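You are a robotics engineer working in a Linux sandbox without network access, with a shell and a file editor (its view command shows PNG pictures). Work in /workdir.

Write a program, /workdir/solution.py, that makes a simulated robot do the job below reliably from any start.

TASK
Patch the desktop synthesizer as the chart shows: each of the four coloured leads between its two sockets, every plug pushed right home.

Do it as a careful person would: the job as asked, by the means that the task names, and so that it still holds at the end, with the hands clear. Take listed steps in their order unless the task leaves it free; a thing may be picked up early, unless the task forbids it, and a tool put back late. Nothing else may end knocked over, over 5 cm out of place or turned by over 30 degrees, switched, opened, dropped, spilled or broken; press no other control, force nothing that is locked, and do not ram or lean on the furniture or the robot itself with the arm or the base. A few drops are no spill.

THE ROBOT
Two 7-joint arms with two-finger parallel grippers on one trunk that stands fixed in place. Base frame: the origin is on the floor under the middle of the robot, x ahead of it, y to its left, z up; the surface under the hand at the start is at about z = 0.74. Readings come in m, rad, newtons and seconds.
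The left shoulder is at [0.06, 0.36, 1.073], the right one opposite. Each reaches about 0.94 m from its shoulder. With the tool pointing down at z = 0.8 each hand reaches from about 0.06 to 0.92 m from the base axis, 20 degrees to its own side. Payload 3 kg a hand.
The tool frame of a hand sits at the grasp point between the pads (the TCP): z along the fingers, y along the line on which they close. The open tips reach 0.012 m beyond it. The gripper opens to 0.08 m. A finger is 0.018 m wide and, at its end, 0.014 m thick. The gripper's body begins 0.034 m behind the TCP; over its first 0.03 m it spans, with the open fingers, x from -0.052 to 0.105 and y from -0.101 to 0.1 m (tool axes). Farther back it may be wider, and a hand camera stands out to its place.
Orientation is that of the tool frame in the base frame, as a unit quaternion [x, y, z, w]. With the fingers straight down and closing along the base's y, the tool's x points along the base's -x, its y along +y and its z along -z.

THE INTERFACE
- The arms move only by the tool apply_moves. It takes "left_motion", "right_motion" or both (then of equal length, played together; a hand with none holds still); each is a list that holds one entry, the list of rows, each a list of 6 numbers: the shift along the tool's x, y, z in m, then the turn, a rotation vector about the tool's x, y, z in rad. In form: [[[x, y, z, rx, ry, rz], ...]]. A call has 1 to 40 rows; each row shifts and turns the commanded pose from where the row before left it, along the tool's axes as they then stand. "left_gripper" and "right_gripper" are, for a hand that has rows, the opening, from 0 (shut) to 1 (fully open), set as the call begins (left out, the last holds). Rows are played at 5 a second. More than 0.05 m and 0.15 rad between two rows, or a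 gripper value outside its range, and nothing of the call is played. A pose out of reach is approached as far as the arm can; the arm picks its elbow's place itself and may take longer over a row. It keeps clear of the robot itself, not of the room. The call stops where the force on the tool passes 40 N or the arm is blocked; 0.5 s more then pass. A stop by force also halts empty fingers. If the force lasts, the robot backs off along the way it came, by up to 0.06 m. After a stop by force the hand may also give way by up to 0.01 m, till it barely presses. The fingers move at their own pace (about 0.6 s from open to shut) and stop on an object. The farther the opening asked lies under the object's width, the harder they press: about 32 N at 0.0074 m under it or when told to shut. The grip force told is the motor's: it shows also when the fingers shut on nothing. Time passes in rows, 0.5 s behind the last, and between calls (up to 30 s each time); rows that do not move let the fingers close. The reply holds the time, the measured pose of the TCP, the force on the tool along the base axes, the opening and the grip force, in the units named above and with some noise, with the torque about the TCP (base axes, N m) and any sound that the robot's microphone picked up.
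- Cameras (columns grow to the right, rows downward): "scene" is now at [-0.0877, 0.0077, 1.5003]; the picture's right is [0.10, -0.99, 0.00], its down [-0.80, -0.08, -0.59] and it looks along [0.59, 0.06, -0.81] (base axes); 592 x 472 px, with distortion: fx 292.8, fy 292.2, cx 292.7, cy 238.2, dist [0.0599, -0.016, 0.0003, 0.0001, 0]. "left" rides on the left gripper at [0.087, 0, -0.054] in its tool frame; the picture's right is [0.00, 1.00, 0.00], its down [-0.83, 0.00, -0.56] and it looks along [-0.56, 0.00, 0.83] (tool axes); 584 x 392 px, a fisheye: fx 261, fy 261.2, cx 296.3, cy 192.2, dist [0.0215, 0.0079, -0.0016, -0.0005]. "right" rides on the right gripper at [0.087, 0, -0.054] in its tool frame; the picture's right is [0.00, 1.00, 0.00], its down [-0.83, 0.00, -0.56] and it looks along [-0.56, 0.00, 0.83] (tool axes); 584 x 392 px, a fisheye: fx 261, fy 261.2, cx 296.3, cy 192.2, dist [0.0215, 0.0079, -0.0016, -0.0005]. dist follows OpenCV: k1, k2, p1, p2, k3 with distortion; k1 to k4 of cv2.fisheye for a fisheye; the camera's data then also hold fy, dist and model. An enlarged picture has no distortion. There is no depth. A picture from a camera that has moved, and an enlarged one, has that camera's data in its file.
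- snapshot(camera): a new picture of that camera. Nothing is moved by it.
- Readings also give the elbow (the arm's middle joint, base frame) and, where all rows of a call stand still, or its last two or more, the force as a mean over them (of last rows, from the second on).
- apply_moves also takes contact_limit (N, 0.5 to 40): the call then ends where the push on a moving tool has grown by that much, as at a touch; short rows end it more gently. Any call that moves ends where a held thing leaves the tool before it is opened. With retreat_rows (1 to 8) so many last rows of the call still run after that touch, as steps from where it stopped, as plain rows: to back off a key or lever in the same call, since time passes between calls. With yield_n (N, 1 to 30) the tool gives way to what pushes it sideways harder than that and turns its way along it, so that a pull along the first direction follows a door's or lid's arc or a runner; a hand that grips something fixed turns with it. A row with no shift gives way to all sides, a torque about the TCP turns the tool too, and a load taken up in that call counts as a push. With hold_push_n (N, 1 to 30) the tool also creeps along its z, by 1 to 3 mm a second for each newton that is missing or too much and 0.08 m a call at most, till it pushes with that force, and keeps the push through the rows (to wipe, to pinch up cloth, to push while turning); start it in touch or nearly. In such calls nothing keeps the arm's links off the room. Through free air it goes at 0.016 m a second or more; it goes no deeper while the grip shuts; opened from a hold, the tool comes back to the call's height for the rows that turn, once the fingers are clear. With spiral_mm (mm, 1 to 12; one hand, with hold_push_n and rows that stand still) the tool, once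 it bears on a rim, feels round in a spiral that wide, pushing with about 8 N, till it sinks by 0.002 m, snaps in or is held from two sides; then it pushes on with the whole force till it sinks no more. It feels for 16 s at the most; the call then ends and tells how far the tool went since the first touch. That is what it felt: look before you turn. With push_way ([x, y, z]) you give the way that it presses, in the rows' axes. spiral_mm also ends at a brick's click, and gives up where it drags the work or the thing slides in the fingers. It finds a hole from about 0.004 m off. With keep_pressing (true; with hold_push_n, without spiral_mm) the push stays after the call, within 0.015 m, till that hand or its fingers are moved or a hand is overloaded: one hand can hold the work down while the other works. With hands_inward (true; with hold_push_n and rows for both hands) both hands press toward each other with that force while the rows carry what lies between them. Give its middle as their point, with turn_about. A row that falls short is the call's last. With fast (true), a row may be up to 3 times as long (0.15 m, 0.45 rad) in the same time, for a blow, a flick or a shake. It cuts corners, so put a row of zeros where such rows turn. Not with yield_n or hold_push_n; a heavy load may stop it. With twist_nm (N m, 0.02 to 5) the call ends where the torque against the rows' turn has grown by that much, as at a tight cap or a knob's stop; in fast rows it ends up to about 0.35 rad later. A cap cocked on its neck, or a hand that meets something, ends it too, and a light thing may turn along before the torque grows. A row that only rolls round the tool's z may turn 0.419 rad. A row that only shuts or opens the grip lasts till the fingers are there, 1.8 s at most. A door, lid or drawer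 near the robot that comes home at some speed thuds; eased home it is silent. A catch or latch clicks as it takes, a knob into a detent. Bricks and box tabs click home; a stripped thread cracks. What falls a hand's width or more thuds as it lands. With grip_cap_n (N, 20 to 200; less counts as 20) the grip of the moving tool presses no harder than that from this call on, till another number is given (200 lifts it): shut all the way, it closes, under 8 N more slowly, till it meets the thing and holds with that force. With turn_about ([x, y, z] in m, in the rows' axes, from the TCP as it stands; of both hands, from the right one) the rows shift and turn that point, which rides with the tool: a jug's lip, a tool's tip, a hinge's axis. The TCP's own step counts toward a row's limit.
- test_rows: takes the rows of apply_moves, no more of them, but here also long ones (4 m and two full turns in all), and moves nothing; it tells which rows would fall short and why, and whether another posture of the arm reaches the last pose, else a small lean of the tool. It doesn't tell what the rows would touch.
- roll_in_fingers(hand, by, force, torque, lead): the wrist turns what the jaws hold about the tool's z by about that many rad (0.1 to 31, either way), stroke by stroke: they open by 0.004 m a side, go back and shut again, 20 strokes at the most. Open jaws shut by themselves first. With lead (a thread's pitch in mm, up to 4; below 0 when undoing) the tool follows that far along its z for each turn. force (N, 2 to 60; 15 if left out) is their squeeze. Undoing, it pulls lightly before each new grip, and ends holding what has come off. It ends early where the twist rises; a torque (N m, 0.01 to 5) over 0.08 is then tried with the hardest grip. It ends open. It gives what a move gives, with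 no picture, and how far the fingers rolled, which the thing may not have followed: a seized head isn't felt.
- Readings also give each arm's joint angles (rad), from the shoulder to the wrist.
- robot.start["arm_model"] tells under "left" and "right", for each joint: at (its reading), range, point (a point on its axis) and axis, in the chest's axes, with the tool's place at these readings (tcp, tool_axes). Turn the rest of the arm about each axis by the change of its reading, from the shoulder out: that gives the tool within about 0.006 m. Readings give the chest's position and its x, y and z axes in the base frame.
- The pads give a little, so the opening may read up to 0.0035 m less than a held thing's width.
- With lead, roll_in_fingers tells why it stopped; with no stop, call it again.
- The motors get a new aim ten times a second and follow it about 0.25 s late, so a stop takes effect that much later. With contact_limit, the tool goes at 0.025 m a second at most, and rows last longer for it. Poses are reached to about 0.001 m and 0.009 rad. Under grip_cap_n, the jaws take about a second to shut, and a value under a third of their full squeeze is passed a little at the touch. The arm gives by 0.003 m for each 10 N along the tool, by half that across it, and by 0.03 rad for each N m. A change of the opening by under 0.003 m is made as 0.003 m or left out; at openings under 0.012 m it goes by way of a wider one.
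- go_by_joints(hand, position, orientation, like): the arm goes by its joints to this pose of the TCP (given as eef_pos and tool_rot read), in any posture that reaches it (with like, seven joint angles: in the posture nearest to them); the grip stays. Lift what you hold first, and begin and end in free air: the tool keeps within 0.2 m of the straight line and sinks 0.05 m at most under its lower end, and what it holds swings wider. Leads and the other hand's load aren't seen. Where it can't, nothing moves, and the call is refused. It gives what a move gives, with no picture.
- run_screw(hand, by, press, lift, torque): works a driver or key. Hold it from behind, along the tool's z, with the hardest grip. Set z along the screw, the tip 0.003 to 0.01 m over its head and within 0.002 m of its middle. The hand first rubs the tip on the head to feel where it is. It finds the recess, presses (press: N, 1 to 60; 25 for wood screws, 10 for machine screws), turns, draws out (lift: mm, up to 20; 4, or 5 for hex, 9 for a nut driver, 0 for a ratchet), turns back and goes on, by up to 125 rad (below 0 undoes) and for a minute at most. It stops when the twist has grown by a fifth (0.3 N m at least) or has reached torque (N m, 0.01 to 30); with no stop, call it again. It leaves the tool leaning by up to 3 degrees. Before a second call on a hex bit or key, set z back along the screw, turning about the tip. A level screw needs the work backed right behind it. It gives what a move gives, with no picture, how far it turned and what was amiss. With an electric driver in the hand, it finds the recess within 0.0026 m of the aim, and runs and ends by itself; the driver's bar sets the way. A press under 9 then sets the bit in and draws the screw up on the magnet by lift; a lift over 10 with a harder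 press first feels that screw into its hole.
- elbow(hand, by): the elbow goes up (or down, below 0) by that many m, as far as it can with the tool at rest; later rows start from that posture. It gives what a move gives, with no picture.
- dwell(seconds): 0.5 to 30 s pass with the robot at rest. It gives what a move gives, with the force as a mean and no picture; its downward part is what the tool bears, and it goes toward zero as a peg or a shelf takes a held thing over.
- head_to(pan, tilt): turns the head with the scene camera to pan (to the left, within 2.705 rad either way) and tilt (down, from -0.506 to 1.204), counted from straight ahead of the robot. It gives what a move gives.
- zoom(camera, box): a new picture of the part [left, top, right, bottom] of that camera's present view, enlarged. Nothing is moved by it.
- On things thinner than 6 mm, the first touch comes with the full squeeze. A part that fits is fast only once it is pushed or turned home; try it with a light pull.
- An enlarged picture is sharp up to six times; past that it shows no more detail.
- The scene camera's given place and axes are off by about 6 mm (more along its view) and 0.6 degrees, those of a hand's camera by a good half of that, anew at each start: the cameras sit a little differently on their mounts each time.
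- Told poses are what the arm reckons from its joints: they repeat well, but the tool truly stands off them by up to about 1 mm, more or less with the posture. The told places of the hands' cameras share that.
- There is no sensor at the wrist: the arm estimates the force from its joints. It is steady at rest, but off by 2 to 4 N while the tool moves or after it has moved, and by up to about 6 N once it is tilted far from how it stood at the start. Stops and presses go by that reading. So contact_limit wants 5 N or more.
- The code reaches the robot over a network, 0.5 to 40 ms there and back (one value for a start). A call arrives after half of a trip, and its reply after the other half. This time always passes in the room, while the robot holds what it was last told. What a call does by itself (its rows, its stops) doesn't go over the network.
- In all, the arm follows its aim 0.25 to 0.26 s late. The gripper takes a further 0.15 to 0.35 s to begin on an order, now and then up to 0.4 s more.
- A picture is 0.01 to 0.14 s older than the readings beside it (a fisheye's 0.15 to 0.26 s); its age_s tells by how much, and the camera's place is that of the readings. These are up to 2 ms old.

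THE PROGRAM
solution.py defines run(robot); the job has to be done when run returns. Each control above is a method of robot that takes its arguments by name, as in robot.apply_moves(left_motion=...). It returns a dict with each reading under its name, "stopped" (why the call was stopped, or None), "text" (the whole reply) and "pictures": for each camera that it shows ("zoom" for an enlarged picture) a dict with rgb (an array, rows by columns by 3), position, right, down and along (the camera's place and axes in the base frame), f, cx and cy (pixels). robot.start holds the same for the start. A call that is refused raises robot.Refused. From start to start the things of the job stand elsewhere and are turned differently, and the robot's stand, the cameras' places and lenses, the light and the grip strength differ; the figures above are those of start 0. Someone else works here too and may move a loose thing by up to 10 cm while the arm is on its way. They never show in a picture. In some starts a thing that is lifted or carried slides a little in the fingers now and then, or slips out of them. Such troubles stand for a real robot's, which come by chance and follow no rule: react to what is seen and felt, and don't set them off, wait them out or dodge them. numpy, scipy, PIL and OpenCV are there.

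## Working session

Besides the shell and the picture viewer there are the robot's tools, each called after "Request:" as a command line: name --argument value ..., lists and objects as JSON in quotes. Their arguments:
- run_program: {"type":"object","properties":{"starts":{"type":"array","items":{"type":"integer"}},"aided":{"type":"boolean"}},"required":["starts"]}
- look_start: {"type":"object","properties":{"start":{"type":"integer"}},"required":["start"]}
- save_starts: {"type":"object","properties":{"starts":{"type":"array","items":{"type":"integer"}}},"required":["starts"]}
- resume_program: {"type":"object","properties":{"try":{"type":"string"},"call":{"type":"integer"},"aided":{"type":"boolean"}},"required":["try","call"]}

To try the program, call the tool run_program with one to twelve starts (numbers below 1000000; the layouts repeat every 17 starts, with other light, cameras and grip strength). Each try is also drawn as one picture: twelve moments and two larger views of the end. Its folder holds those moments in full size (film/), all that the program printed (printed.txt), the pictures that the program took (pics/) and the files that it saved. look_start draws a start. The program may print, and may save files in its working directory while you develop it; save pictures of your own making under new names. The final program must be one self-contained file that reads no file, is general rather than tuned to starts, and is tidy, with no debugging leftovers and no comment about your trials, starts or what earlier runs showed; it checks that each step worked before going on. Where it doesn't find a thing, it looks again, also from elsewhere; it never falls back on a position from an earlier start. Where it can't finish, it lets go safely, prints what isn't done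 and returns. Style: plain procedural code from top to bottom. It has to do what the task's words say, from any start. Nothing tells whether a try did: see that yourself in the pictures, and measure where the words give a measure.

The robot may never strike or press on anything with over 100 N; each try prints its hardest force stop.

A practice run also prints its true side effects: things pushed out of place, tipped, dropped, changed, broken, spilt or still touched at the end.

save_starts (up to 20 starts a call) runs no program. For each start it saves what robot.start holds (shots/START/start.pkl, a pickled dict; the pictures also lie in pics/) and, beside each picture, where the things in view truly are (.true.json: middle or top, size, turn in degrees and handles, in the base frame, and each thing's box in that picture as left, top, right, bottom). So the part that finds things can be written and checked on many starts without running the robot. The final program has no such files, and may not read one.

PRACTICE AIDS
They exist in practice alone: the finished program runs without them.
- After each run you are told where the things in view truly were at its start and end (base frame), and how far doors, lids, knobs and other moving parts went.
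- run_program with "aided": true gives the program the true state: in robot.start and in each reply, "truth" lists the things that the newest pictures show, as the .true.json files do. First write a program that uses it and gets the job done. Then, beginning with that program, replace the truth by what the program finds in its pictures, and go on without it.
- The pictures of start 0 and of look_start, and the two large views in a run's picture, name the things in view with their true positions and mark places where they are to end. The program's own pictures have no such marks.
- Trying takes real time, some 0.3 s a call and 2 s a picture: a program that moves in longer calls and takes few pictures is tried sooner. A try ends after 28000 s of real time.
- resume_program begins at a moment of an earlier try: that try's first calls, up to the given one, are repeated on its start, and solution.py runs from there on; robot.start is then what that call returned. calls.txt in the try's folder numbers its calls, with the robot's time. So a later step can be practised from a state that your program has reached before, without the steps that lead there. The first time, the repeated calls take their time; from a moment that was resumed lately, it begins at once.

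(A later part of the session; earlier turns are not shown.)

View /workdir/m_end.png

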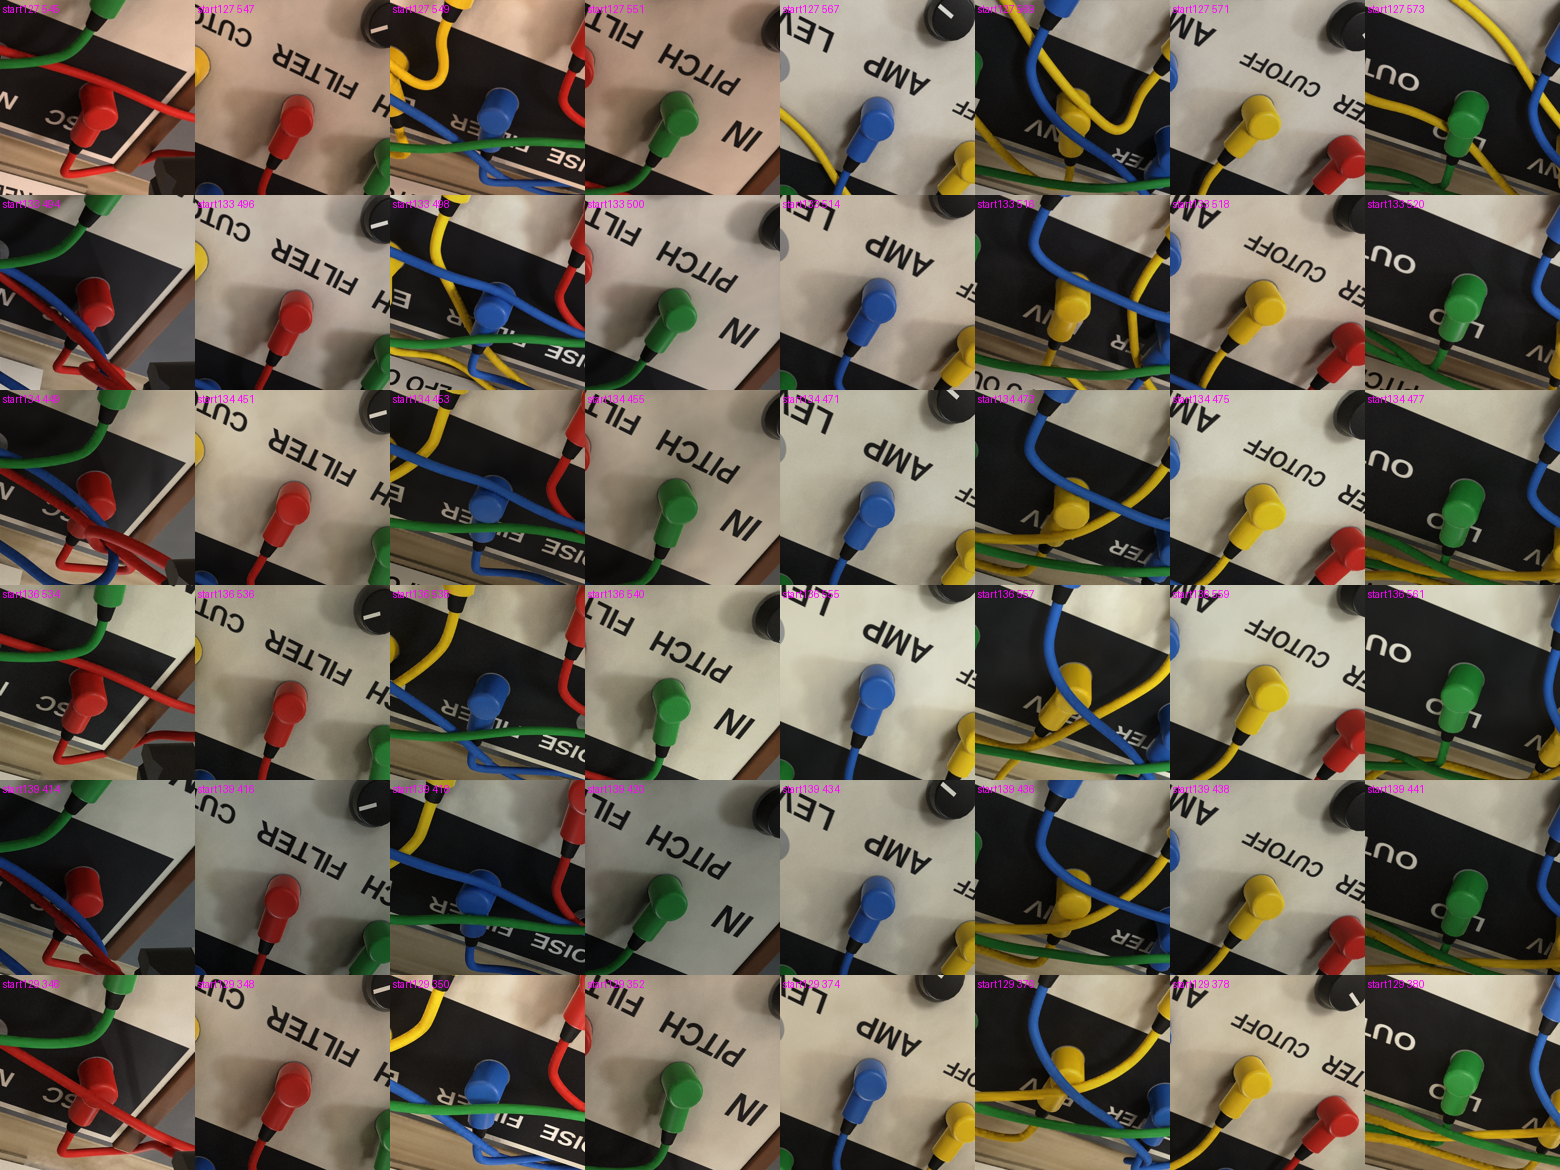

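View /workdir/m_slips.png

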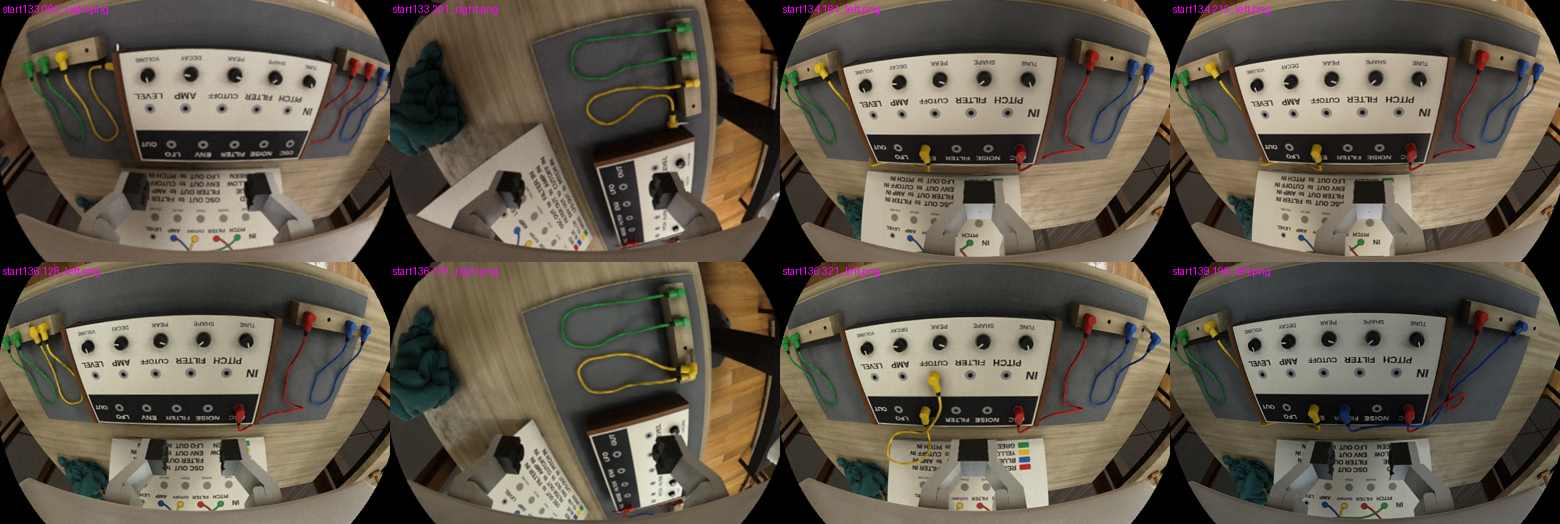

